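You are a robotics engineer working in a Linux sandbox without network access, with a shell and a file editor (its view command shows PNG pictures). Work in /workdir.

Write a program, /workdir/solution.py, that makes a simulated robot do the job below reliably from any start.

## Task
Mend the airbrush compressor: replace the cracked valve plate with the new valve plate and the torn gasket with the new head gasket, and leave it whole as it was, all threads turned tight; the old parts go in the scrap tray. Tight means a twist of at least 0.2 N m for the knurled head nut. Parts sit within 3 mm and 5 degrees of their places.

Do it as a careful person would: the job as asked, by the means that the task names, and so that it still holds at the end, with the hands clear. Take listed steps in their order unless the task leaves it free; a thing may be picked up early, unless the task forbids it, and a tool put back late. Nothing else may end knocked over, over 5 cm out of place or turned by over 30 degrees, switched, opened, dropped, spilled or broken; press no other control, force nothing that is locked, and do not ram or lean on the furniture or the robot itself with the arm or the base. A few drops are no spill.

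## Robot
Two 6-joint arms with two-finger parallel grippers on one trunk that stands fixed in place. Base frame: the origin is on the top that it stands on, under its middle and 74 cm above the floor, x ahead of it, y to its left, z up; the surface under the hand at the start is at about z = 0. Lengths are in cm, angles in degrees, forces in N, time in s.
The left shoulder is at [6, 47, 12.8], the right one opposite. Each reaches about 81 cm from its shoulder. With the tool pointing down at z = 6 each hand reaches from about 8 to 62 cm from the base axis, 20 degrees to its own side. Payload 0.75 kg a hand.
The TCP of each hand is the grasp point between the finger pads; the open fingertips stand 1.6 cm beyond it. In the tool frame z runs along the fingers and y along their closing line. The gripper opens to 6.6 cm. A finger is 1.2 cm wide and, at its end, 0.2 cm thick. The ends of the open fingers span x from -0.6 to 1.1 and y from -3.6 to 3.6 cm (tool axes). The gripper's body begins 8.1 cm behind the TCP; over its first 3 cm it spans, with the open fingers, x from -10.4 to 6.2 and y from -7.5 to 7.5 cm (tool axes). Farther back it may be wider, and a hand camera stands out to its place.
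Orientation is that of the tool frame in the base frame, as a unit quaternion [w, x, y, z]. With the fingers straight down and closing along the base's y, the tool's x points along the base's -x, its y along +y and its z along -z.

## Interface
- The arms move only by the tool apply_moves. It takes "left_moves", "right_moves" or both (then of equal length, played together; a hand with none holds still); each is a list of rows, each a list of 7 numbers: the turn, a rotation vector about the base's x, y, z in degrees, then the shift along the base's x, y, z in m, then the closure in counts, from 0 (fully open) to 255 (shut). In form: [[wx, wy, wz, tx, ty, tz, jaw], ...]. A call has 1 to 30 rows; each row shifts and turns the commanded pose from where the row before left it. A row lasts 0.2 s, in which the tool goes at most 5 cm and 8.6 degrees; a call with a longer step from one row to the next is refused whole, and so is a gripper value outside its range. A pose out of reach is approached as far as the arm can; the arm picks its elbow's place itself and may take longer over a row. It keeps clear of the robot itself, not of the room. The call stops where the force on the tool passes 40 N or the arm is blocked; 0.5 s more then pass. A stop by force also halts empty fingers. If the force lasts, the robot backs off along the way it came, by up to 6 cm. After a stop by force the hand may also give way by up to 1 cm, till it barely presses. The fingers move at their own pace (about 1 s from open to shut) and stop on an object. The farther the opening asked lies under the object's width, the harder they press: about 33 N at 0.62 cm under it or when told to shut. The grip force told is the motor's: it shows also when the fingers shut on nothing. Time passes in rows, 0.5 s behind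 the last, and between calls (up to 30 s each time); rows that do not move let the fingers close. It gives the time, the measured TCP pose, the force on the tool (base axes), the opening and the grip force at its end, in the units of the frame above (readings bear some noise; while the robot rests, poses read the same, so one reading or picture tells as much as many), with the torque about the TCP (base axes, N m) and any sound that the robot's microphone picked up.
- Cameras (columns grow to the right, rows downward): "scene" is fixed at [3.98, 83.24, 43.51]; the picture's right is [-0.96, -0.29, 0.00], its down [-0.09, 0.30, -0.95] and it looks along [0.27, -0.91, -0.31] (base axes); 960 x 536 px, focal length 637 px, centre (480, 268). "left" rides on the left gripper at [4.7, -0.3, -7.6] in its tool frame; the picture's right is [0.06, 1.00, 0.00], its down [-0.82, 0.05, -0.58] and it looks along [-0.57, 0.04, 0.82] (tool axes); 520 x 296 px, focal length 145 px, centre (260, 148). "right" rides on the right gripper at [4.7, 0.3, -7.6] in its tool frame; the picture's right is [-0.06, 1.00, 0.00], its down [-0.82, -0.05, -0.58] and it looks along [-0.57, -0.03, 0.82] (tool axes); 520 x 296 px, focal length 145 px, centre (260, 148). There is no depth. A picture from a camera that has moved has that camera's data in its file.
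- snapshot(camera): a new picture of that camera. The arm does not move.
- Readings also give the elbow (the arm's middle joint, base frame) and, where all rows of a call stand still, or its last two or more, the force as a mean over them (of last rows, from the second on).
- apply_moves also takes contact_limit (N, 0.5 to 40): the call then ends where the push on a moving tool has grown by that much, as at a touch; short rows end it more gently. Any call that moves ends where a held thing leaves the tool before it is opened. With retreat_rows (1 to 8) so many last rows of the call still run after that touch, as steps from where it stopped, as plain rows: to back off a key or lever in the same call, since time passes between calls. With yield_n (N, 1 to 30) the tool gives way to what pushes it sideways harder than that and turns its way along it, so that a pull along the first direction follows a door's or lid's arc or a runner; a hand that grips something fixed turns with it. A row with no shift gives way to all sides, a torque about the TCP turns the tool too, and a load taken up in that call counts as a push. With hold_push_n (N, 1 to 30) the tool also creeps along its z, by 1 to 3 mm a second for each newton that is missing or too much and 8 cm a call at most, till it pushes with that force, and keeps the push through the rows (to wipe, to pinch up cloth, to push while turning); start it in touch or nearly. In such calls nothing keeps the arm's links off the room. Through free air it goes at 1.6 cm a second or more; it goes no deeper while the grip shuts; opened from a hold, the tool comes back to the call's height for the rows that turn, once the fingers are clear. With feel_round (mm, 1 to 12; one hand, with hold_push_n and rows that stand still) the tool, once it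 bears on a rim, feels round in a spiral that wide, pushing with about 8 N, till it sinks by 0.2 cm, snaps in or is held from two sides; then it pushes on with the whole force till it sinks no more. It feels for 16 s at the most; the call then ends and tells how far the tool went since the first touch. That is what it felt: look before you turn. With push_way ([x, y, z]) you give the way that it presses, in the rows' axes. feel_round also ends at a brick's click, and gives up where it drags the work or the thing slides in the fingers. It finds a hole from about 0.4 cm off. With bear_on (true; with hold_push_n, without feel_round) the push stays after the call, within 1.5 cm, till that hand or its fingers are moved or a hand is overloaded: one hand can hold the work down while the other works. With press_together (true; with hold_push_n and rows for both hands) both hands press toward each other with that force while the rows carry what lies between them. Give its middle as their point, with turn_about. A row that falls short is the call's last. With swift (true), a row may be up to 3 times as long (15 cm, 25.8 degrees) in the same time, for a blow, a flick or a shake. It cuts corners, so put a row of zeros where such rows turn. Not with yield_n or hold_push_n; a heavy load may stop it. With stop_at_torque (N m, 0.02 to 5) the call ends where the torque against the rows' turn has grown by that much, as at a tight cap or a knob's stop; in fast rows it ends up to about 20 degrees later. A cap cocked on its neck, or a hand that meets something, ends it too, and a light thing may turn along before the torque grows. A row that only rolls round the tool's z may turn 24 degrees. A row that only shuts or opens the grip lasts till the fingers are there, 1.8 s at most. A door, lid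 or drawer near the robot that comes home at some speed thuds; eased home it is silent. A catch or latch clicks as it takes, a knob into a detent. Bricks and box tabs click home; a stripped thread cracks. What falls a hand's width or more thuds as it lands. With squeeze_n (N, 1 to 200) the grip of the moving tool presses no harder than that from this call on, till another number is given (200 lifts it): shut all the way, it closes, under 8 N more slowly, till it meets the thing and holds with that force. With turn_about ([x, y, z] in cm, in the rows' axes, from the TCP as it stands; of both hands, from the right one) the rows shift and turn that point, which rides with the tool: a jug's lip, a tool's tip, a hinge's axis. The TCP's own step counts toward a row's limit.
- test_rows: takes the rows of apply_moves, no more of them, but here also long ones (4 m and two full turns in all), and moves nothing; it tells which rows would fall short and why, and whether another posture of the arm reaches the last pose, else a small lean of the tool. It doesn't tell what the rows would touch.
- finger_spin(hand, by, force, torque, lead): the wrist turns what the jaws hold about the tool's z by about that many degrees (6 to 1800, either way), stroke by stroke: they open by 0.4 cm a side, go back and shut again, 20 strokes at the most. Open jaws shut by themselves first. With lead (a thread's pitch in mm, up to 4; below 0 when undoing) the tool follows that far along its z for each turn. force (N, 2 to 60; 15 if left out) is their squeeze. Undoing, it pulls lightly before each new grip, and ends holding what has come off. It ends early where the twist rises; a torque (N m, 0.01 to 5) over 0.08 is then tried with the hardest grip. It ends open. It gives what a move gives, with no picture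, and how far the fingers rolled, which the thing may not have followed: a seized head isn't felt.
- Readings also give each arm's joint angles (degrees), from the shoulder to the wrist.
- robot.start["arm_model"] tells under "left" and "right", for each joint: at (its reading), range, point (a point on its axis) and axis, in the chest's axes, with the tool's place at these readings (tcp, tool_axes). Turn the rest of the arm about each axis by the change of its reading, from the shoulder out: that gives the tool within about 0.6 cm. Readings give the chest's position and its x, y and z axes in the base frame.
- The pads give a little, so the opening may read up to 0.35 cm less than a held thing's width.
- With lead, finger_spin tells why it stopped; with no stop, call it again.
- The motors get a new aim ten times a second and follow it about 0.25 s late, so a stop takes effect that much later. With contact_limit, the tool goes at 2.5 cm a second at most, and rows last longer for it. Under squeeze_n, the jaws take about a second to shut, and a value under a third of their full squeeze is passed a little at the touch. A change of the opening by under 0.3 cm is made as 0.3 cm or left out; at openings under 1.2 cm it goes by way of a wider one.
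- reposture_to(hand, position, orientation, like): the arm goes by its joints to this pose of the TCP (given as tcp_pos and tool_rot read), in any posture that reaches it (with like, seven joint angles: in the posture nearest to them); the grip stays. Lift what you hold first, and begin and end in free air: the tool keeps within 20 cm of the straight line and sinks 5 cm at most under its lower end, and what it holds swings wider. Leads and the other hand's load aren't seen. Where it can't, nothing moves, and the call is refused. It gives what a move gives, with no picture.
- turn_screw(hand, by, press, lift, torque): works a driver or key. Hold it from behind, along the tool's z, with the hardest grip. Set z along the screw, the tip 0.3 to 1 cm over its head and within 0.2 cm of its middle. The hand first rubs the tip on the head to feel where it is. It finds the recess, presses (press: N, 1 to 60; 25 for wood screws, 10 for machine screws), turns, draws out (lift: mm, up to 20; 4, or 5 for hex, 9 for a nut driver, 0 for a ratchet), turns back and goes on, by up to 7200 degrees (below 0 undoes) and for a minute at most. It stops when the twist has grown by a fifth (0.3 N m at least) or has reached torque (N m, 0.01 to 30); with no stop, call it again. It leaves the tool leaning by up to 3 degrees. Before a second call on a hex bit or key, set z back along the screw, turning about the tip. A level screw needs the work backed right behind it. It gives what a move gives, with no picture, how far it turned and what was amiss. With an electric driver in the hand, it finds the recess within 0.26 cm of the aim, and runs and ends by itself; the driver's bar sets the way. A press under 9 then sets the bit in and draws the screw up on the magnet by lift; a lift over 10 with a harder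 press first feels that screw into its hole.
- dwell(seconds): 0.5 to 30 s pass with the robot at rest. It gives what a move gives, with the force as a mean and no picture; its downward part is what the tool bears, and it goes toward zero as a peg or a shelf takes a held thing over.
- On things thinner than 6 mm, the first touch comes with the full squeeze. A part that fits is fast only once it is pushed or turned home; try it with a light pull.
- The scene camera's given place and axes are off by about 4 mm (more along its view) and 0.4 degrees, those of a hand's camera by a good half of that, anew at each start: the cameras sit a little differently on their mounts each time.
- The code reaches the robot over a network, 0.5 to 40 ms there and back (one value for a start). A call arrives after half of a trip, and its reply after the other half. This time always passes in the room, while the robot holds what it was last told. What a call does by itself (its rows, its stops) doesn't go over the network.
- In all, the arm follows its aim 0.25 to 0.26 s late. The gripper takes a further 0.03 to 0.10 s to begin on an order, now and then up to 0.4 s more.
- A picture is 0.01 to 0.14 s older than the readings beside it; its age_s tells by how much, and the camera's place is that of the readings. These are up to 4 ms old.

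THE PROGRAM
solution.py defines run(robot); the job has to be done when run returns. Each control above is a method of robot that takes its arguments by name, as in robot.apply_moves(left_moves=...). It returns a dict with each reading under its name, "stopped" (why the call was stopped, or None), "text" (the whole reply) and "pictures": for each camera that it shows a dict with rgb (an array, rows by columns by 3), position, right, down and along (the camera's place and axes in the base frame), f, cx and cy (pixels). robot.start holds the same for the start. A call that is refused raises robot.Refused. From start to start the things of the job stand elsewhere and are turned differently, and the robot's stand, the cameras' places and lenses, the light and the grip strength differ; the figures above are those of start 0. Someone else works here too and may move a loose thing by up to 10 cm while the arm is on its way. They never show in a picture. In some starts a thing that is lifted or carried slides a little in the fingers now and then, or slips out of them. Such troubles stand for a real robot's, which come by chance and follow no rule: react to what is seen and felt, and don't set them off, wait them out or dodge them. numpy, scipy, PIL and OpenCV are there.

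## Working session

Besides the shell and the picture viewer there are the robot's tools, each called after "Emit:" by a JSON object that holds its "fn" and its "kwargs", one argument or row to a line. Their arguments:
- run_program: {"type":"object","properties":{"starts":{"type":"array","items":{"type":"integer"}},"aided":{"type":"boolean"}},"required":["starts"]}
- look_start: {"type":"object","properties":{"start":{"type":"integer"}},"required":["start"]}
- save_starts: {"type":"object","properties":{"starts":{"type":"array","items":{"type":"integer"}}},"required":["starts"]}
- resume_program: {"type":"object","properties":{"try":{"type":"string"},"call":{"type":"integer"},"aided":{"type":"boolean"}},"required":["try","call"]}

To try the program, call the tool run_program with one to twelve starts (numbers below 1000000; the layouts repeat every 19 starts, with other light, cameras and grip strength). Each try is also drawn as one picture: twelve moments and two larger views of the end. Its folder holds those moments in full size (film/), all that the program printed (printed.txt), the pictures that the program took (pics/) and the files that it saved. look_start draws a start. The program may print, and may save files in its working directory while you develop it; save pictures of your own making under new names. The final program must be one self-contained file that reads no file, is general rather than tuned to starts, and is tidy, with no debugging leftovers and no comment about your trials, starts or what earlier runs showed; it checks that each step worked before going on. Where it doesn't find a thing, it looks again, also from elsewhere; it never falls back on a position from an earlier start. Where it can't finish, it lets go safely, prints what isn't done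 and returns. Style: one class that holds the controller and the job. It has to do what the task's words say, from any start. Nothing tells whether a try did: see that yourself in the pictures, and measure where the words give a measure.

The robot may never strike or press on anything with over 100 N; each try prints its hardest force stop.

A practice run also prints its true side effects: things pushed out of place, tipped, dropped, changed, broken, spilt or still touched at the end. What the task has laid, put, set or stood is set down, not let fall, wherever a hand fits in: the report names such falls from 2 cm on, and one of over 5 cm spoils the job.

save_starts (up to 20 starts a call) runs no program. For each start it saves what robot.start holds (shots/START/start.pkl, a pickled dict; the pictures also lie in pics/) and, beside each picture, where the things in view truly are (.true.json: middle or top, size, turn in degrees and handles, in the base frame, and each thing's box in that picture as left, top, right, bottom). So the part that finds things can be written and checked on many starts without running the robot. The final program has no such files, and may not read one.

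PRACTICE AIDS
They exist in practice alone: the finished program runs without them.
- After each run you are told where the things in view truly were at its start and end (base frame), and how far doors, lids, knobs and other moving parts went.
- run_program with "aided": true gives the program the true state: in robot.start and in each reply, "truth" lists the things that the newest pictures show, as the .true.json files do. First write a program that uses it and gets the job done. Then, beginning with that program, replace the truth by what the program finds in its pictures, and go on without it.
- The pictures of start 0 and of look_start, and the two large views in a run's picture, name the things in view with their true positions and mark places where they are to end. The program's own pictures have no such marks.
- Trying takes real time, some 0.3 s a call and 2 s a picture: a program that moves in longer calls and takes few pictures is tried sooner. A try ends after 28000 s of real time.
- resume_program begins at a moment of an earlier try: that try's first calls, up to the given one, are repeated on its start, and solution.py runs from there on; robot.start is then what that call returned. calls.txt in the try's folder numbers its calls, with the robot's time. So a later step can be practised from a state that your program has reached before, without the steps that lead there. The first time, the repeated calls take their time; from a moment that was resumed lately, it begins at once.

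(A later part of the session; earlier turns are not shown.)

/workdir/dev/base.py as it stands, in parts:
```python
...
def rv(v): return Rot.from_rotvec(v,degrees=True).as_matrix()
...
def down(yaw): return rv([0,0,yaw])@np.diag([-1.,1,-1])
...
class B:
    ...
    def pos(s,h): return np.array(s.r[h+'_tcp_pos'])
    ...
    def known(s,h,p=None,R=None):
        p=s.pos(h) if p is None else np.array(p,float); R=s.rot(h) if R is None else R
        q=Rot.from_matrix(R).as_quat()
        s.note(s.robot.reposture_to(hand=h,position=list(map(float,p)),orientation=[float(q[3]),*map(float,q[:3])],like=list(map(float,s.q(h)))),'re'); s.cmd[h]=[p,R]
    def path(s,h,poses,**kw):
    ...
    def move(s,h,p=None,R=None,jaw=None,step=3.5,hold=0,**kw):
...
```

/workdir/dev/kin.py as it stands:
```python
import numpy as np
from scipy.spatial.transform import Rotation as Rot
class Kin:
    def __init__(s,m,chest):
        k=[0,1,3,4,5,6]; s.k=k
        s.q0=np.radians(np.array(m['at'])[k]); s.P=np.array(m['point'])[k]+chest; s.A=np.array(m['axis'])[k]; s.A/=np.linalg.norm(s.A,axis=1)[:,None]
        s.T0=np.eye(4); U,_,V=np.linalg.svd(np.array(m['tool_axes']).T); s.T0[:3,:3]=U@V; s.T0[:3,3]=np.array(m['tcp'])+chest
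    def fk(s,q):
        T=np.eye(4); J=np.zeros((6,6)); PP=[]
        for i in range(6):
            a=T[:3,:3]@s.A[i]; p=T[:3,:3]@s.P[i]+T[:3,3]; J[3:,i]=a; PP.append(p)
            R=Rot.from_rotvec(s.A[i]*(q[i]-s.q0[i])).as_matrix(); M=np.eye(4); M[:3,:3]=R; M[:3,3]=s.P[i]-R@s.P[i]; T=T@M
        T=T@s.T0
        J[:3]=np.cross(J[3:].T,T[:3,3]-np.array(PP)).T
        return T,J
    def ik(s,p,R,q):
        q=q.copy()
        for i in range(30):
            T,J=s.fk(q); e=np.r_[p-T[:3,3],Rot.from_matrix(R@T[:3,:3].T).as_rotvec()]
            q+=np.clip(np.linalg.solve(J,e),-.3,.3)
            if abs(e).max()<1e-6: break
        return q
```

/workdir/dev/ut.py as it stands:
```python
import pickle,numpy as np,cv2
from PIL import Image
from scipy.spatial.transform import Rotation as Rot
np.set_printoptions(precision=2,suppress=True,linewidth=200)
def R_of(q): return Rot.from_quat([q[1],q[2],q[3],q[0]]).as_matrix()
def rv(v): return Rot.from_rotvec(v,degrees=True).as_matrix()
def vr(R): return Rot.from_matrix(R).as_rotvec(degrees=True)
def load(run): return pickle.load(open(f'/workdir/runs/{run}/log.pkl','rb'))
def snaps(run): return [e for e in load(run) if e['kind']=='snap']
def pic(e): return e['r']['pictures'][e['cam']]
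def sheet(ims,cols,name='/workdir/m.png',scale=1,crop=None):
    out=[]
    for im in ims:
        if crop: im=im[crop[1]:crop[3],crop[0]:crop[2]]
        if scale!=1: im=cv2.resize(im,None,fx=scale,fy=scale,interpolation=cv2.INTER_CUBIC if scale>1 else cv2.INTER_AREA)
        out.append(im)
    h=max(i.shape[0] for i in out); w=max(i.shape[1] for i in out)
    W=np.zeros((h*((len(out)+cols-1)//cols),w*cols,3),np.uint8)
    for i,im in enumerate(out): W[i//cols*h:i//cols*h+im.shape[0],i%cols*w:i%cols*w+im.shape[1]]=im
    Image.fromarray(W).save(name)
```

```bash
cd /workdir/dev; cat > a13.py <<'E'
from ut import *
from kin import Kin
import sys
s=9
st=pickle.load(open(f'/workdir/shots/{s}/start.pkl','rb'))
K=Kin(st['arm_model']['left'],np.array(st['chest position']))
L=load(f'015_start{s}'); q0=None
for i,e in enumerate(L[:52]):
    if e['kind']!='move': continue
    r=e['r']; q=np.radians(np.array(r['left_joint angles'])[K.k]); p=np.array(r['left_tcp_pos'])
    qm=K.ik(p,R_of(r['left_tool_rot']),q); qc=K.ik(*e['cmd'],q)
    if q0 is None: q0=qm; print(np.degrees(q0)); print(K.fk(q0)[1][:3]*np.pi/18); rad=(p[:2]-[6,47])/np.linalg.norm(p[:2]-[6,47]); B=np.array([[*rad,0],[-rad[1],rad[0],0],[0,0,1]]); print(B@K.fk(q0)[1][:3]*np.pi/18)
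    print(i,np.degrees(qc-q0)[:5],np.degrees(qm-q0)[:5],np.round(10*B@(e['cmd'][0]-[33,5,25]),1),np.round(10*B@(p-[33,5,25]),1))
E
python a13.py
```

```text
[ 56.86  35.45  34.72   0.02 111.24 -43.09]
[[-7.3   1.07 -0.93 -2.72 -1.9   0.  ]
 [-4.77 -1.64  1.43 -1.78  2.92 -0.  ]
 [-0.   -8.72 -4.84  0.    0.09 -0.  ]]
[[ 0.    1.95 -1.71  0.   -3.49  0.  ]
 [-8.72  0.   -0.   -3.25 -0.   -0.  ]
 [ 0.   -8.72 -4.84  0.    0.09 -0.  ]]
2 [ 0.42 -0.7  -0.83 -0.06  0.14] [0. 0. 0. 0. 0.] [0. 0. 0.] [  0.6   3.4 -10.1]
3 [ 0.84 -1.28 -1.85 -0.13  0.37] [ 0.54  0.02  0.05 -0.14 -0.28] [-0.6 -3.4 10.1] [  1.5  -0.8 -10.5]
4 [ 0.72 -1.74 -3.2  -0.05  1.02] [ 0.52 -0.29 -1.43 -0.25  0.71] [-2.1 -2.6 20.6] [-0.2 -0.3 -0.6]
5 [  0.72   8.39 -27.03  -0.06  14.72] [  0.53   5.78 -19.61  -0.23  11.31] [-2.1 -2.6 41.2] [-3.2 -0.4 30.9]
6 [  0.7    6.11 -21.72  -0.06  11.69] [  0.53   6.49 -20.86  -0.13  11.6 ] [ 0.9 -2.5 39.7] [-1.6 -0.8 30.2]
7 [  0.66   5.34 -19.75  -0.05  10.49] [  0.55   5.77 -19.03  -0.15  10.39] [ 2.8 -2.2 38.2] [-0.3 -0.9 28.5]
8 [  0.61   5.61 -19.95  -0.05  10.42] [  0.52   7.67 -22.51  -0.13  12.08] [ 3.8 -1.7 36.7] [ 0.7 -0.7 27.2]
9 [  0.57   9.33 -28.79  -0.04  15.54] [  0.57   7.36 -21.65  -0.27  11.55] [ 4.  -1.4 35.2] [ 1.3 -0.7 26.2]
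10 [  0.53   3.13 -14.43  -0.05   7.38] [  0.53   7.8  -22.52  -0.17  11.73] [ 3.8 -1.1 33.7] [ 2.3 -0.7 26.1]
11 [  0.49   8.4  -24.94  -0.05  12.62] [  0.53   6.2  -16.61  -0.11   8.69] [ 3.  -0.7 32.2] [ 4.9 -0.9 13.9]
12 [  0.45   3.34 -14.79  -0.04   7.53] [ 0.54  2.32 -9.09 -0.15  4.7 ] [ 0.3 -0.3 30.7] [ 2.1 -0.8 13.2]
13 [  0.4    1.88 -11.69  -0.04   5.89] [ 0.53  1.54 -7.13 -0.12  3.76] [-0.4  0.1 29.2] [ 1.3 -0.8 10.8]
14 [  0.36   1.19 -10.07  -0.04   4.95] [ 0.55  0.65 -5.2  -0.12  2.72] [-0.5  0.5 27.7] [ 0.3 -0.9  9.4]
15 [ 0.3   1.   -9.4  -0.03  4.47] [ 0.54  0.07 -3.87 -0.15  1.73] [ 0.   0.9 26.2] [ 0.7 -0.8  8. ]
16 [ 0.25  0.66 -8.44 -0.03  3.85] [ 0.51  0.11 -3.55 -0.12  1.6 ] [ 0.3  1.4 24.7] [ 0.8 -0.6  6.1]
17 [ 0.22  0.28 -7.42 -0.03  3.21] [ 0.52 -0.06 -3.22 -0.15  1.21] [ 0.5  1.6 23.2] [ 1.3 -0.6  6. ]
18 [ 0.2  -0.22 -6.18 -0.03  2.47] [ 0.5  -0.05 -2.77 -0.12  0.98] [ 0.3  1.8 21.7] [ 1.4 -0.6  3.8]
19 [ 0.17 -0.73 -4.94 -0.03  1.74] [ 0.51 -0.31 -1.99 -0.12  0.47] [ 0.1  2.1 20.2] [ 1.5 -0.6  2.3]
20 [  0.17   8.4  -26.14  -0.03  13.82] [  0.48   3.15 -14.06  -0.13   8.15] [ 0.1  2.1 37.9] [-3.  -0.3 28.9]
21 [  0.32   6.33 -21.95  -0.04  11.69] [  0.5    2.77 -11.02  -0.12   6.42] [-1.8  0.8 36.4] [-0.7 -0.5 18.3]
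22 [  0.46   0.69 -10.71  -0.04   6.1 ] [ 0.49 -0.21 -5.28 -0.15  3.43] [-5.3 -0.4 34.9] [-4.  -0.3 17.2]
23 [ 0.61 -0.65 -7.91 -0.05  4.64] [ 0.5  -0.87 -3.68 -0.12  2.72] [-6.4 -1.6 33.4] [-5.2 -0.5 15.3]
24 [ 0.75 -1.27 -6.46 -0.06  3.8 ] [ 0.52 -1.37 -2.47 -0.15  1.78] [-6.7 -2.8 31.9] [-4.8 -0.6 13.8]
25 [ 0.87 -1.99 -4.83 -0.06  2.89] [ 0.6  -1.95 -1.18 -0.14  1.18] [-7.3 -3.8 30.4] [-5.9 -1.3 12.5]
26 [ 0.94 -2.3  -3.94 -0.06  2.32] [ 0.65 -2.25 -0.33 -0.14  0.63] [-7.2 -4.4 28.9] [-5.9 -1.7 11. ]
27 [ 0.97 -2.56 -3.16 -0.07  1.8 ] [ 0.67 -2.37 -0.14 -0.15  0.45] [-7.  -4.6 27.4] [-5.8 -1.8 11.1]
28 [ 0.99 -2.85 -2.34 -0.07  1.26] [ 0.66 -2.3   0.37 -0.15 -0.13] [-6.9 -4.8 25.9] [-4.5 -1.7  8.1]
29 [ 1.02 -3.56 -0.76 -0.07  0.39] [ 0.66 -3.05  1.75 -0.15 -0.76] [-7.7 -5.1 24.4] [-6.1 -1.7  7.8]
30 [ 1.06 -3.73 -0.15 -0.07 -0.05] [ 0.76 -3.22  2.46 -0.14 -1.2 ] [-7.5 -5.4 22.9] [-6.2 -2.7  5.7]
31 [ 1.01 -3.86  0.39 -0.07 -0.46] [ 0.78 -3.24  2.48 -0.15 -1.31] [-7.1 -5.  21.4] [-5.9 -2.7  5.8]
32 [ 0.97 -4.07  1.08 -0.07 -0.93] [ 0.8  -3.21  2.66 -0.15 -1.51] [-7.  -4.6 19.9] [-5.4 -2.9  4.7]
33 [ 0.89 -4.41  1.98 -0.06 -1.49] [ 0.82 -3.74  4.26 -0.14 -2.48] [-7.2 -4.  18.4] [-5.9 -3.2  1.3]
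34 [ 0.81 -4.6   2.63 -0.06 -1.94] [ 0.82 -4.05  5.02 -0.14 -2.92] [-7.  -3.3 16.9] [-6.3 -3.1  0.2]
35 [  0.81   0.18 -10.16  -0.06   6.06] [ 0.83 -1.94 -4.47 -0.13  3.65] [-7.  -3.3 36.7] [-10.2  -3.2  28.2]
36 [  0.5    6.03 -21.06  -0.05  11.11] [ 0.82  0.85 -9.15 -0.14  5.54] [-1.  -0.8 35.2] [-4.4 -3.2 26.2]
37 [  0.21   6.19 -20.95  -0.03  10.83] [  0.58   2.57 -12.22  -0.13   6.9 ] [ 0.9  1.7 33.7] [-1.7 -1.2 25.6]
38 [  0.09   5.66 -19.64  -0.02  10.05] [  0.52   2.23 -11.5   -0.18   6.17] [ 0.9  2.7 32.2] [-0.7 -0.5 25.2]
39 [  0.02   3.29 -14.69  -0.02   7.48] [  0.45   2.57 -10.72  -0.09   5.62] [ 0.2  3.3 30.7] [ 1.3 -0.2 18.7]
40 [-0.02  0.88 -9.82 -0.02  5.02] [ 0.25  0.49 -5.38 -0.01  2.93] [-1.8  3.7 29.2] [-0.5  1.3 11.6]
41 [ 0.06 -0.15 -7.59 -0.02  3.82] [ 0.24 -0.37 -3.4  -0.01  1.81] [-2.6  3.  27.7] [-1.2  1.4  9.6]
42 [ 0.15 -0.76 -6.16 -0.03  2.99] [ 0.23 -1.11 -1.72 -0.01  0.87] [-2.9  2.2 26.2] [-2.   1.5  7.9]
43 [ 0.25 -1.   -5.41 -0.03  2.48] [ 0.23 -1.11 -1.72 -0.01  0.87] [-2.5  1.4 24.7] [-2.   1.5  7.9]
44 [ 0.34 -1.22 -4.69 -0.04  1.98] [ 0.24 -0.94 -1.46 -0.12  0.57] [-2.2  0.6 23.2] [-1.   1.7  5.2]
45 [ 0.46 -1.79 -3.33 -0.04  1.2 ] [ 0.23 -1.47 -0.23 -0.01 -0.27] [-2.7 -0.4 21.7] [-1.2  1.5  3.8]
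46 [ 0.56 -2.28 -2.15 -0.05  0.51] [ 0.23 -1.76  0.63 -0.01 -0.84] [-3.  -1.3 20.2] [-1.2  1.5  2.1]
47 [ 0.66 -2.73 -1.04 -0.05 -0.16] [ 0.27 -2.28  1.59 -0.01 -1.28] [-3.3 -2.1 18.7] [-2.3  1.2  1.9]
48 [ 0.73 -2.8  -0.6  -0.05 -0.53] [ 0.32 -2.71  2.95 -0.01 -2.21] [-2.8 -2.7 17.2] [-2.3  0.7 -1.1]
49 [ 0.76 -2.89 -0.12 -0.06 -0.91] [ 0.45 -2.7   2.92 -0.03 -2.3 ] [-2.4 -3.  15.7] [-1.9 -0.4 -1. ]
50 [  0.76   5.03 -19.44  -0.06  10.48] [ 0.49  0.65 -8.83 -0.12  5.43] [-2.4 -3.  36.7] [-4.8 -0.4 26.5]
51 [  0.71   9.42 -27.87  -0.06  14.53] [  0.5    1.89 -11.01  -0.11   6.48] [-0.6 -2.6 35.2] [-3.1 -0.6 25.9]
```

```bash
cd /workdir; cat > dev/e11.py <<'E'
def go(b):
    rng=np.random.default_rng(2); h='left'; st=b.robot.start
    b.known('right',[28,-35,32],down(0)); R=down(-100); c=np.array([44,14.,21.3]); b.known(h,c+[-3,3,7],R); b.go(h,c,R,n=3)
    rad=(c[:2]-[6,47])/np.linalg.norm(c[:2]-[6,47]); B=np.array([[*rad,0],[-rad[1],rad[0],0],[0,0,1]])
    def step(d,w):
        p,R=b.cmd[h]; p=p+d
        b.path(h,[(p,R@rv([0,0,w])),(p,R)])
    for w in (0,1,3):
        t=c; b.move(h,b.cmd[h][0]+[0,0,c[2]+1.5-b.pos(h)[2]]); L=[]
        for i in range(24): step([0,0,-.08],w); L.append(10*B@(b.pos(h)-t))
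        print('open',w); print(np.round(np.array(L).T,1))
    for w in (0,1.5):
      for k in range(3):
        t=c+rng.normal(size=3)*[.2,.2,0]; b.move(h,b.cmd[h][0]+[0,0,c[2]+1.5-b.pos(h)[2]]); L=[]
        for i in range(16):
            e=t-b.pos(h); step([.7*e[0],.7*e[1],-.12],w); L.append(10*B@(b.pos(h)-t))
        print('closed',w); print(np.round(np.array(L).T,1))
E
cat dev/base.py dev/kin.py dev/e11.py > solution.py
```

```text
(no output)
```

Emit:
{"fn": "run_program", "kwargs": {
  "starts": [3],
  "aided": true
}}

```text
start 3: the program ran to its end; ended at 175 s after 183 calls; force stops 0; side effects: none; picture: runs/016_start3/film.png
truly, at the start (base frame, cm): airbrush compressor middle [26.2, 1.9, 9.5], turned -78.0 degrees; valve plate middle [22.2, 25.9, 2.0], turned -86.0 degrees; head gasket middle [31.8, 26.5, 1.9], turned -86.0 degrees; cylinder head middle [27.7, 2.2, 14.2], turned -78.0 degrees; head cover middle [27.7, 2.2, 15.9], turned -78.0 degrees; spacer sleeve middle [27.1, 5.3, 16.9], turned -78.0 degrees; spacer sleeve middle [28.4, -0.8, 16.9], turned -78.0 degrees; knurled head nut middle [27.1, 5.3, 18.1], turned -78.0 degrees; knurled head nut middle [28.4, -0.8, 18.1], turned -78.0 degrees; cracked valve plate middle [27.7, 2.2, 12.2], turned -78.0 degrees; torn gasket middle [27.7, 2.2, 12.8], turned -78.0 degrees; scrap tray inside top [25.5, -28.1, 0.4], turned -82.0 degrees; spares board middle [27.0, 26.2, 0.8], turned -86.0 degrees; scrap tray middle [25.5, -28.1, 1.3], turned -82.0 degrees; compressor leaflet middle [56.7, -2.3, 13.3], turned -94.0 degrees
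truly, at the end (base frame, cm): airbrush compressor middle [26.2, 1.9, 9.5], turned -78.0 degrees; valve plate middle [22.2, 25.9, 2.0], turned -86.0 degrees; head gasket middle [31.8, 26.5, 1.9], turned -86.0 degrees; cylinder head middle [27.7, 2.2, 14.2], turned -78.0 degrees; head cover middle [27.7, 2.2, 15.9], turned -78.0 degrees; spacer sleeve middle [27.1, 5.3, 16.9], turned -78.0 degrees; spacer sleeve middle [28.4, -0.8, 16.9], turned -78.0 degrees; knurled head nut middle [27.1, 5.3, 18.1], turned -78.0 degrees; knurled head nut middle [28.4, -0.8, 18.1], turned -78.0 degrees; cracked valve plate middle [27.7, 2.2, 12.2], turned -78.0 degrees; torn gasket middle [27.7, 2.2, 12.8], turned -78.0 degrees; scrap tray inside top [25.5, -28.1, 0.4], turned -82.0 degrees; compressor leaflet middle [56.7, -2.3, 13.3], turned -94.0 degrees; spares board middle [27.0, 26.2, 0.8], turned -86.0 degrees; scrap tray middle [25.5, -28.1, 1.3], turned -82.0 degrees; polishing cloth middle [28.8, -52.4, 1.7], its own corners [[29.6, -53.3, 0.1], [34.1, -43.9, 0.1], [31.4, -45.2, 3.4], [21.4, -65.6, 0.1]], 26% lying open
  0.3  0.4  0.3  0.3  0.4  0.5  0.6  0.5  0.6  0.6  0.6  0.8]
 [27.5 26.8 25.8 25.7 25.6 25.5 22.7 21.8 21.1 19.5 15.2 15.2 15.1 12.8 10.6  7.7  7.2  6.7  6.4  4.3  3.8  1.5  1.6  0.3]]
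open 1
[[-2.6 -2.6 -1.2 -1.3 -0.9 -0.8 -0.7 -0.7 -0.6 -0.5 -0.3 -0.2 -2.2 -0.7 -0.8 -0.3 -0.6 -0.7 -0.8 -0.3 -1.1 -1.6 -1.  -1.3]
 [ 1.2  0.8  1.4  1.1  1.3  1.3  1.6  1.5  1.2  1.5  1.2  1.   1.3  1.1  2.   1.6  1.3  1.8  2.2  1.7  1.4  1.5  1.9  1.8]
 [22.9 21.7 18.5 18.  17.4 13.5 14.4 14.1 14.1 13.1  9.4  5.9  5.8  4.9  4.   4.3  3.1  1.9  1.  -1.2 -1.1 -2.6 -2.2 -2.1]]
open 3
[[-0.6 -0.6 -1.2 -1.8 -1.   0.  -0.1 -0.2 -0.1 -0.  -0.  -0.3  0.   0.2  0.  -0.7 -1.   0.2 -0.8 -1.1 -1.3 -2.1 -0.5 -0.9]
 [ 1.6  1.3  1.9  2.3  1.3  1.5  1.5  1.6  1.8  2.   1.6  1.4  1.3  1.5  1.5  1.7  1.4  1.4  1.5  1.4  1.4  1.4  1.9  2. ]
 [20.7 16.5 14.5 12.5 12.8  9.3  8.2  8.2  7.4  5.8  5.1  4.6  2.3  1.9  2.   1.   0.1 -0.3 -2.2 -3.  -3.6 -3.6 -5.4 -5.3]]
closed 0
[[-1.  -0.1  0.8  0.8  1.   0.7  1.   0.  -0.3 -0.6 -0.2 -0.1  0.3  0.5 -0.1 -0.1]
 [ 2.5  2.3  1.1 -0.  -0.  -0.3 -0.4 -0.3 -0.6 -0.3 -0.4 -0.6 -0.6 -0.8 -0.8 -0.7]
 [21.  20.8 19.8 19.6 14.4  8.7  6.3  4.3  3.3  2.   2.   0.  -0.1 -3.2 -4.3 -5.1]]
closed 0
[[ 4.3  2.   0.6  0.5 -0.1 -0.8  0.   0.1 -0.2  0.4 -0.5 -0.5  0.3  0.2  0.2 -0.2]
 [-0.8 -0.9 -0.8 -0.5 -0.5 -0.2  0.3  0.3  0.2  0.3  0.4  0.5  0.7  0.6  0.7  0.8]
 [19.  13.2 11.4 10.7  9.5  8.9  8.   7.2  5.9  5.2  2.7  2.8  1.6 -0.5 -2.  -3.7]]
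closed 0
[[-1.7 -0.3  0.4  1.2  1.1  1.3 -0.  -0.4  0.1  0.2 -0.4 -0.2 -0.   0.1 -0.   0.2]
 [-0.7 -0.5 -0.5 -0.5 -0.8 -0.7 -0.6 -0.4 -0.1  0.2  0.7  0.7  0.9  0.9  0.9  0.9]
 [22.4 20.8 20.8 17.9 12.1 10.2  6.1  5.5  3.9  4.   1.1  0.6  0.1 -2.3 -3.1 -3. ]]
closed 1.5
[[-0.9  1.8  1.7  0.2  0.8  0.2 -0.9 -1.  -1.1  0.7  0.5  0.7  0.6  0.4  0.4 -0.3]
 [ 0.7  0.8  0.5  0.5  0.2 -0.7 -0.8 -1.  -0.1 -0.3 -1.1 -0.9 -0.9 -0.6 -0.1 -0.9]
 [21.1 20.2 14.4  8.8  8.   6.3  5.9  6.   5.9  6.2  3.3 -0.7 -0.6 -2.5 -3.5 -6.2]]
closed 1.5
[[-2.3 -0.6  0.3  1.1  1.2  0.8  0.3  0.4  0.3 -0.1  0.8  0.4 -0.2 -0.8 -1.2 -1.9]
 [ 2.2  1.8  1.7  2.   0.8  0.2  0.2 -0.4 -0.2 -0.6 -0.8 -0.8 -1.  -1.  -1.  -1. ]
 [23.5 22.  22.2 20.9 13.5 11.5  6.9  5.7  5.4  3.7  1.6  1.5 -0.1 -0.8 -2.  -1.6]]
closed 1.5
[[-0.2  2.3  1.9  0.8  0.1 -0.9 -0.8 -0.7  0.8  0.   0.9  0.3 -0.2 -0.7 -0.8 -0.5]
 [-2.3 -0.7 -0.6  0.  -0.3  0.1  1.3  1.   1.   1.6  1.2  0.8  0.8  0.6 -0.6 -0.5]
 [20.6 19.3 10.2  7.6  6.8  5.7  6.1  6.2  6.1  4.2  2.3 -1.6 -2.4 -3.1 -3.2 -3. ]]
```

```bash
cd /workdir; head -14 runs/016_start3/printed.txt
```

```text
open 0
[[-3.6 -3.5 -2.1 -2.1 -2.1 -2.1 -1.  -0.8 -0.6  0.  -0.3 -0.4  0.1 -0.   0.1  0.3  0.3  0.5  1.   1.2  1.   0.3  0.3  0.3]
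 [-0.5 -0.3 -0.1 -0.1  0.   0.1  0.1  0.1  0.   0.   0.3  0.3  0.3  0.4  0.3  0.3  0.4  0.5  0.6  0.5  0.6  0.6  0.6  0.8]
 [27.5 26.8 25.8 25.7 25.6 25.5 22.7 21.8 21.1 19.5 15.2 15.2 15.1 12.8 10.6  7.7  7.2  6.7  6.4  4.3  3.8  1.5  1.6  0.3]]
open 1
[[-2.6 -2.6 -1.2 -1.3 -0.9 -0.8 -0.7 -0.7 -0.6 -0.5 -0.3 -0.2 -2.2 -0.7 -0.8 -0.3 -0.6 -0.7 -0.8 -0.3 -1.1 -1.6 -1.  -1.3]
 [ 1.2  0.8  1.4  1.1  1.3  1.3  1.6  1.5  1.2  1.5  1.2  1.   1.3  1.1  2.   1.6  1.3  1.8  2.2  1.7  1.4  1.5  1.9  1.8]
 [22.9 21.7 18.5 18.  17.4 13.5 14.4 14.1 14.1 13.1  9.4  5.9  5.8  4.9  4.   4.3  3.1  1.9  1.  -1.2 -1.1 -2.6 -2.2 -2.1]]
open 3
[[-0.6 -0.6 -1.2 -1.8 -1.   0.  -0.1 -0.2 -0.1 -0.  -0.  -0.3  0.   0.2  0.  -0.7 -1.   0.2 -0.8 -1.1 -1.3 -2.1 -0.5 -0.9]
 [ 1.6  1.3  1.9  2.3  1.3  1.5  1.5  1.6  1.8  2.   1.6  1.4  1.3  1.5  1.5  1.7  1.4  1.4  1.5  1.4  1.4  1.4  1.9  2. ]
 [20.7 16.5 14.5 12.5 12.8  9.3  8.2  8.2  7.4  5.8  5.1  4.6  2.3  1.9  2.   1.   0.1 -0.3 -2.2 -3.  -3.6 -3.6 -5.4 -5.3]]
closed 0
[[-1.  -0.1  0.8  0.8  1.   0.7  1.   0.  -0.3 -0.6 -0.2 -0.1  0.3  0.5 -0.1 -0.1]
```

```bash
cd /workdir; ls; ls dev runs; cat dev/base.py dev/kin.py dev/ut.py
```

```text
dev
lay.py
m.png
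m1.png
m2.png
m3.png
pics
runs
shots
solution.py
start0
dev:
P1.pkl
P2.pkl
a1.py
a10.py
a11.py
a12.py
a13.py
a2.py
a3.py
a4.py
a5.py
a6.py
a7.py
a8.py
a9.py
base.py
e10.py
e11.py
e2.py
e3.py
e4.py
e5.py
e6.py
e7.py
e8.py
e9.py
fits1.pkl
fits2.pkl
kin.py
mdl.py
trk.py
trk_in.py
ut.py
vis.py

runs:
002_start0
003_start0
004_start0
005_start0
006_start0
007_start0
008_start0
009_start1
009_start2
009_start3
009_start5
010_start0
011_start0
012_start0
013_start0
014_start0
014_start3
014_start8
014_start9
015_start3
015_start9
016_start3
import numpy as np, pickle, time, os, cv2
from scipy.spatial.transform import Rotation as Rot
np.set_printoptions(precision=2,suppress=True,linewidth=200)
def R_of(q): return Rot.from_quat([q[1],q[2],q[3],q[0]]).as_matrix()
def rv(v): return Rot.from_rotvec(v,degrees=True).as_matrix()
def vr(R): return Rot.from_matrix(R).as_rotvec(degrees=True)
def down(yaw): return rv([0,0,yaw])@np.diag([-1.,1,-1])
def jaw(w): return int(round(np.clip(255*(1-w/6.6),0,255)))
class B:
    def __init__(s,robot):
        s.robot=robot; s.r=robot.start; s.log=[]
        s.jaw={h:(255 if s.r[h+'_finger_force']>3 else jaw(s.r[h+'_grip_width'])) for h in('left','right')}; s.truth=s.r.get('truth'); s.cmd={}; s.sync('left'); s.sync('right')
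    def note(s,r,kind,**k):
        if 'time' in r: s.r=r
        if 'truth' in r: s.truth=r['truth']
        s.log.append(dict(kind=kind,r=dict(r),last={a:b for a,b in s.r.items() if a not in('pictures','truth','text')},**k))
        return r
    def pos(s,h): return np.array(s.r[h+'_tcp_pos'])
    def rot(s,h): return R_of(s.r[h+'_tool_rot'])
    def q(s,h): return np.array(s.r[h+'_joint angles'])
    def show(s,h,tag=''):
        r=s.r
        print(len(s.log),tag,r['time'],(r['stopped'] or '')[:90],s.pos(h),'z',s.rot(h)[:2,2]*57.3,'j7',s.q(h)[6],'F',r[h+'_wrist_force'],r[h+'_ft_torque'],r[h+'_grip_width'],r[h+'_finger_force'],flush=True)
    def sync(s,h): s.cmd[h]=[s.pos(h),s.rot(h)]
    def known(s,h,p=None,R=None):
        p=s.pos(h) if p is None else np.array(p,float); R=s.rot(h) if R is None else R
        q=Rot.from_matrix(R).as_quat()
        s.note(s.robot.reposture_to(hand=h,position=list(map(float,p)),orientation=[float(q[3]),*map(float,q[:3])],like=list(map(float,s.q(h)))),'re'); s.cmd[h]=[p,R]
    def path(s,h,poses,**kw):
        for i in range(0,len(poses),30):
            rows=[]; p,R=s.cmd[h]
            for p1,R1 in poses[i:i+30]:
                w=np.round(vr(R1@R.T),2); d=np.round((p1-p)/100,4); p=p+d*100; R=rv(w)@R
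                rows.append([*map(float,w),*map(float,d),s.jaw[h]])
            s.cmd[h]=[p,R]
            r=s.note(s.robot.apply_moves(**{h+'_moves':rows},**kw),'move',hand=h,cmd=[p,R])
            extra=[k for k in r if 'short' in k]
            if r['stopped'] or extra: print('STOP',r['stopped'],[r[k] for k in extra]); s.sync(h); break
        return r
    def grip(s,h,j,n=1,**kw):
        s.jaw[h]=j; return s.path(h,[s.cmd[h]]*n,**kw)
    def shift(s,h,d,n=1,hold=0,**kw):
        p,R=s.cmd[h]; d=np.array(d,float)
        return s.path(h,[(p+d*min(1,(k+1)/n),R) for k in range(n+hold)],**kw)
    def move(s,h,p=None,R=None,jaw=None,step=3.5,hold=0,**kw):
        p0,R0=s.cmd[h]; p=p0 if p is None else np.array(p,float); R=R0 if R is None else R
        if jaw is not None: s.jaw[h]=jaw
        a=np.cross(R0[:,2],R[:,2]); sw=a/max(np.linalg.norm(a),1e-9)*np.degrees(np.arctan2(np.linalg.norm(a),R0[:,2]@R[:,2]))
        roll=vr((rv(sw)@R0).T@R)[2]
        sh=np.array([6,47 if h=='left' else -47]); az=lambda x:np.degrees(np.arctan2(x[1]-sh[1],x[0]-sh[0]))
        sg=-1 if h=='left' else 1
        j=s.q(h)[6]+sg*(roll+az(p)-az(p0))
        if abs(j)>180: roll-=sg*360*np.sign(j)
        n=int(max(1,np.ceil(np.linalg.norm(p-p0)/step),np.ceil(np.hypot(np.linalg.norm(sw),roll)/8.2)))
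        return s.path(h,[(p0+(p-p0)*k/n,rv(sw*k/n)@R0@rv([0,0,roll*k/n])) for k in list(range(1,n+1))+[n]*hold],**kw)
    def go(s,h,p,R,tol=.12,n=5,**kw):
        p=np.array(p,float); s.move(h,p,R,**kw)
        for i in range(n):
            e=p-s.pos(h)
            if np.linalg.norm(s.cmd[h][0]+e-p)>2.5: raise RuntimeError('not there')
            if np.linalg.norm(e)<tol and np.linalg.norm(vr(R@s.rot(h).T))<.6: break
            s.move(h,s.cmd[h][0]+e,R@s.rot(h).T@s.cmd[h][1])
    def roll(s,h,ang,dz=0,**kw):
        n=int(np.ceil(abs(ang)/23)); p,R=s.cmd[h]
        return s.path(h,[(p+R[:,2]*dz*k/n,R@rv([0,0,ang*k/n])) for k in range(1,n+1)],**kw)
    def snap(s,c,tag=''):
        return s.note(s.robot.snapshot(camera=c),'snap',cam=c,tag=tag)['pictures'][c]
    def thing(s,name): return [t for t in s.truth if t['name']==name]
    def tell(s,*names): print('   T',[(t['name'][:6],t['centre'],t['yaw'],t['tilt']) for t in s.truth if t['name'] in names])
    def save(s): pickle.dump(s.log,open('log.pkl','wb'))
def run(robot):
    b=B(robot)
    try: go(b)
    finally: b.save()
import numpy as np
from scipy.spatial.transform import Rotation as Rot
class Kin:
    def __init__(s,m,chest):
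        k=[0,1,3,4,5,6]; s.k=k
        s.q0=np.radians(np.array(m['at'])[k]); s.P=np.array(m['point'])[k]+chest; s.A=np.array(m['axis'])[k]; s.A/=np.linalg.norm(s.A,axis=1)[:,None]
        s.T0=np.eye(4); U,_,V=np.linalg.svd(np.array(m['tool_axes']).T); s.T0[:3,:3]=U@V; s.T0[:3,3]=np.array(m['tcp'])+chest
    def fk(s,q):
        T=np.eye(4); J=np.zeros((6,6)); PP=[]
        for i in range(6):
            a=T[:3,:3]@s.A[i]; p=T[:3,:3]@s.P[i]+T[:3,3]; J[3:,i]=a; PP.append(p)
            R=Rot.from_rotvec(s.A[i]*(q[i]-s.q0[i])).as_matrix(); M=np.eye(4); M[:3,:3]=R; M[:3,3]=s.P[i]-R@s.P[i]; T=T@M
        T=T@s.T0
        J[:3]=np.cross(J[3:].T,T[:3,3]-np.array(PP)).T
        return T,J
    def ik(s,p,R,q):
        q=q.copy()
        for i in range(30):
            T,J=s.fk(q); e=np.r_[p-T[:3,3],Rot.from_matrix(R@T[:3,:3].T).as_rotvec()]
            q+=np.clip(np.linalg.solve(J,e),-.3,.3)
            if abs(e).max()<1e-6: break
        return q
import pickle,numpy as np,cv2
from PIL import Image
from scipy.spatial.transform import Rotation as Rot
np.set_printoptions(precision=2,suppress=True,linewidth=200)
def R_of(q): return Rot.from_quat([q[1],q[2],q[3],q[0]]).as_matrix()
def rv(v): return Rot.from_rotvec(v,degrees=True).as_matrix()
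def vr(R): return Rot.from_matrix(R).as_rotvec(degrees=True)
def load(run): return pickle.load(open(f'/workdir/runs/{run}/log.pkl','rb'))
def snaps(run): return [e for e in load(run) if e['kind']=='snap']
def pic(e): return e['r']['pictures'][e['cam']]
def sheet(ims,cols,name='/workdir/m.png',scale=1,crop=None):
    out=[]
    for im in ims:
        if crop: im=im[crop[1]:crop[3],crop[0]:crop[2]]
        if scale!=1: im=cv2.resize(im,None,fx=scale,fy=scale,interpolation=cv2.INTER_CUBIC if scale>1 else cv2.INTER_AREA)
        out.append(im)
    h=max(i.shape[0] for i in out); w=max(i.shape[1] for i in out)
    W=np.zeros((h*((len(out)+cols-1)//cols),w*cols,3),np.uint8)
    for i,im in enumerate(out): W[i//cols*h:i//cols*h+im.shape[0],i%cols*w:i%cols*w+im.shape[1]]=im
    Image.fromarray(W).save(name)
```

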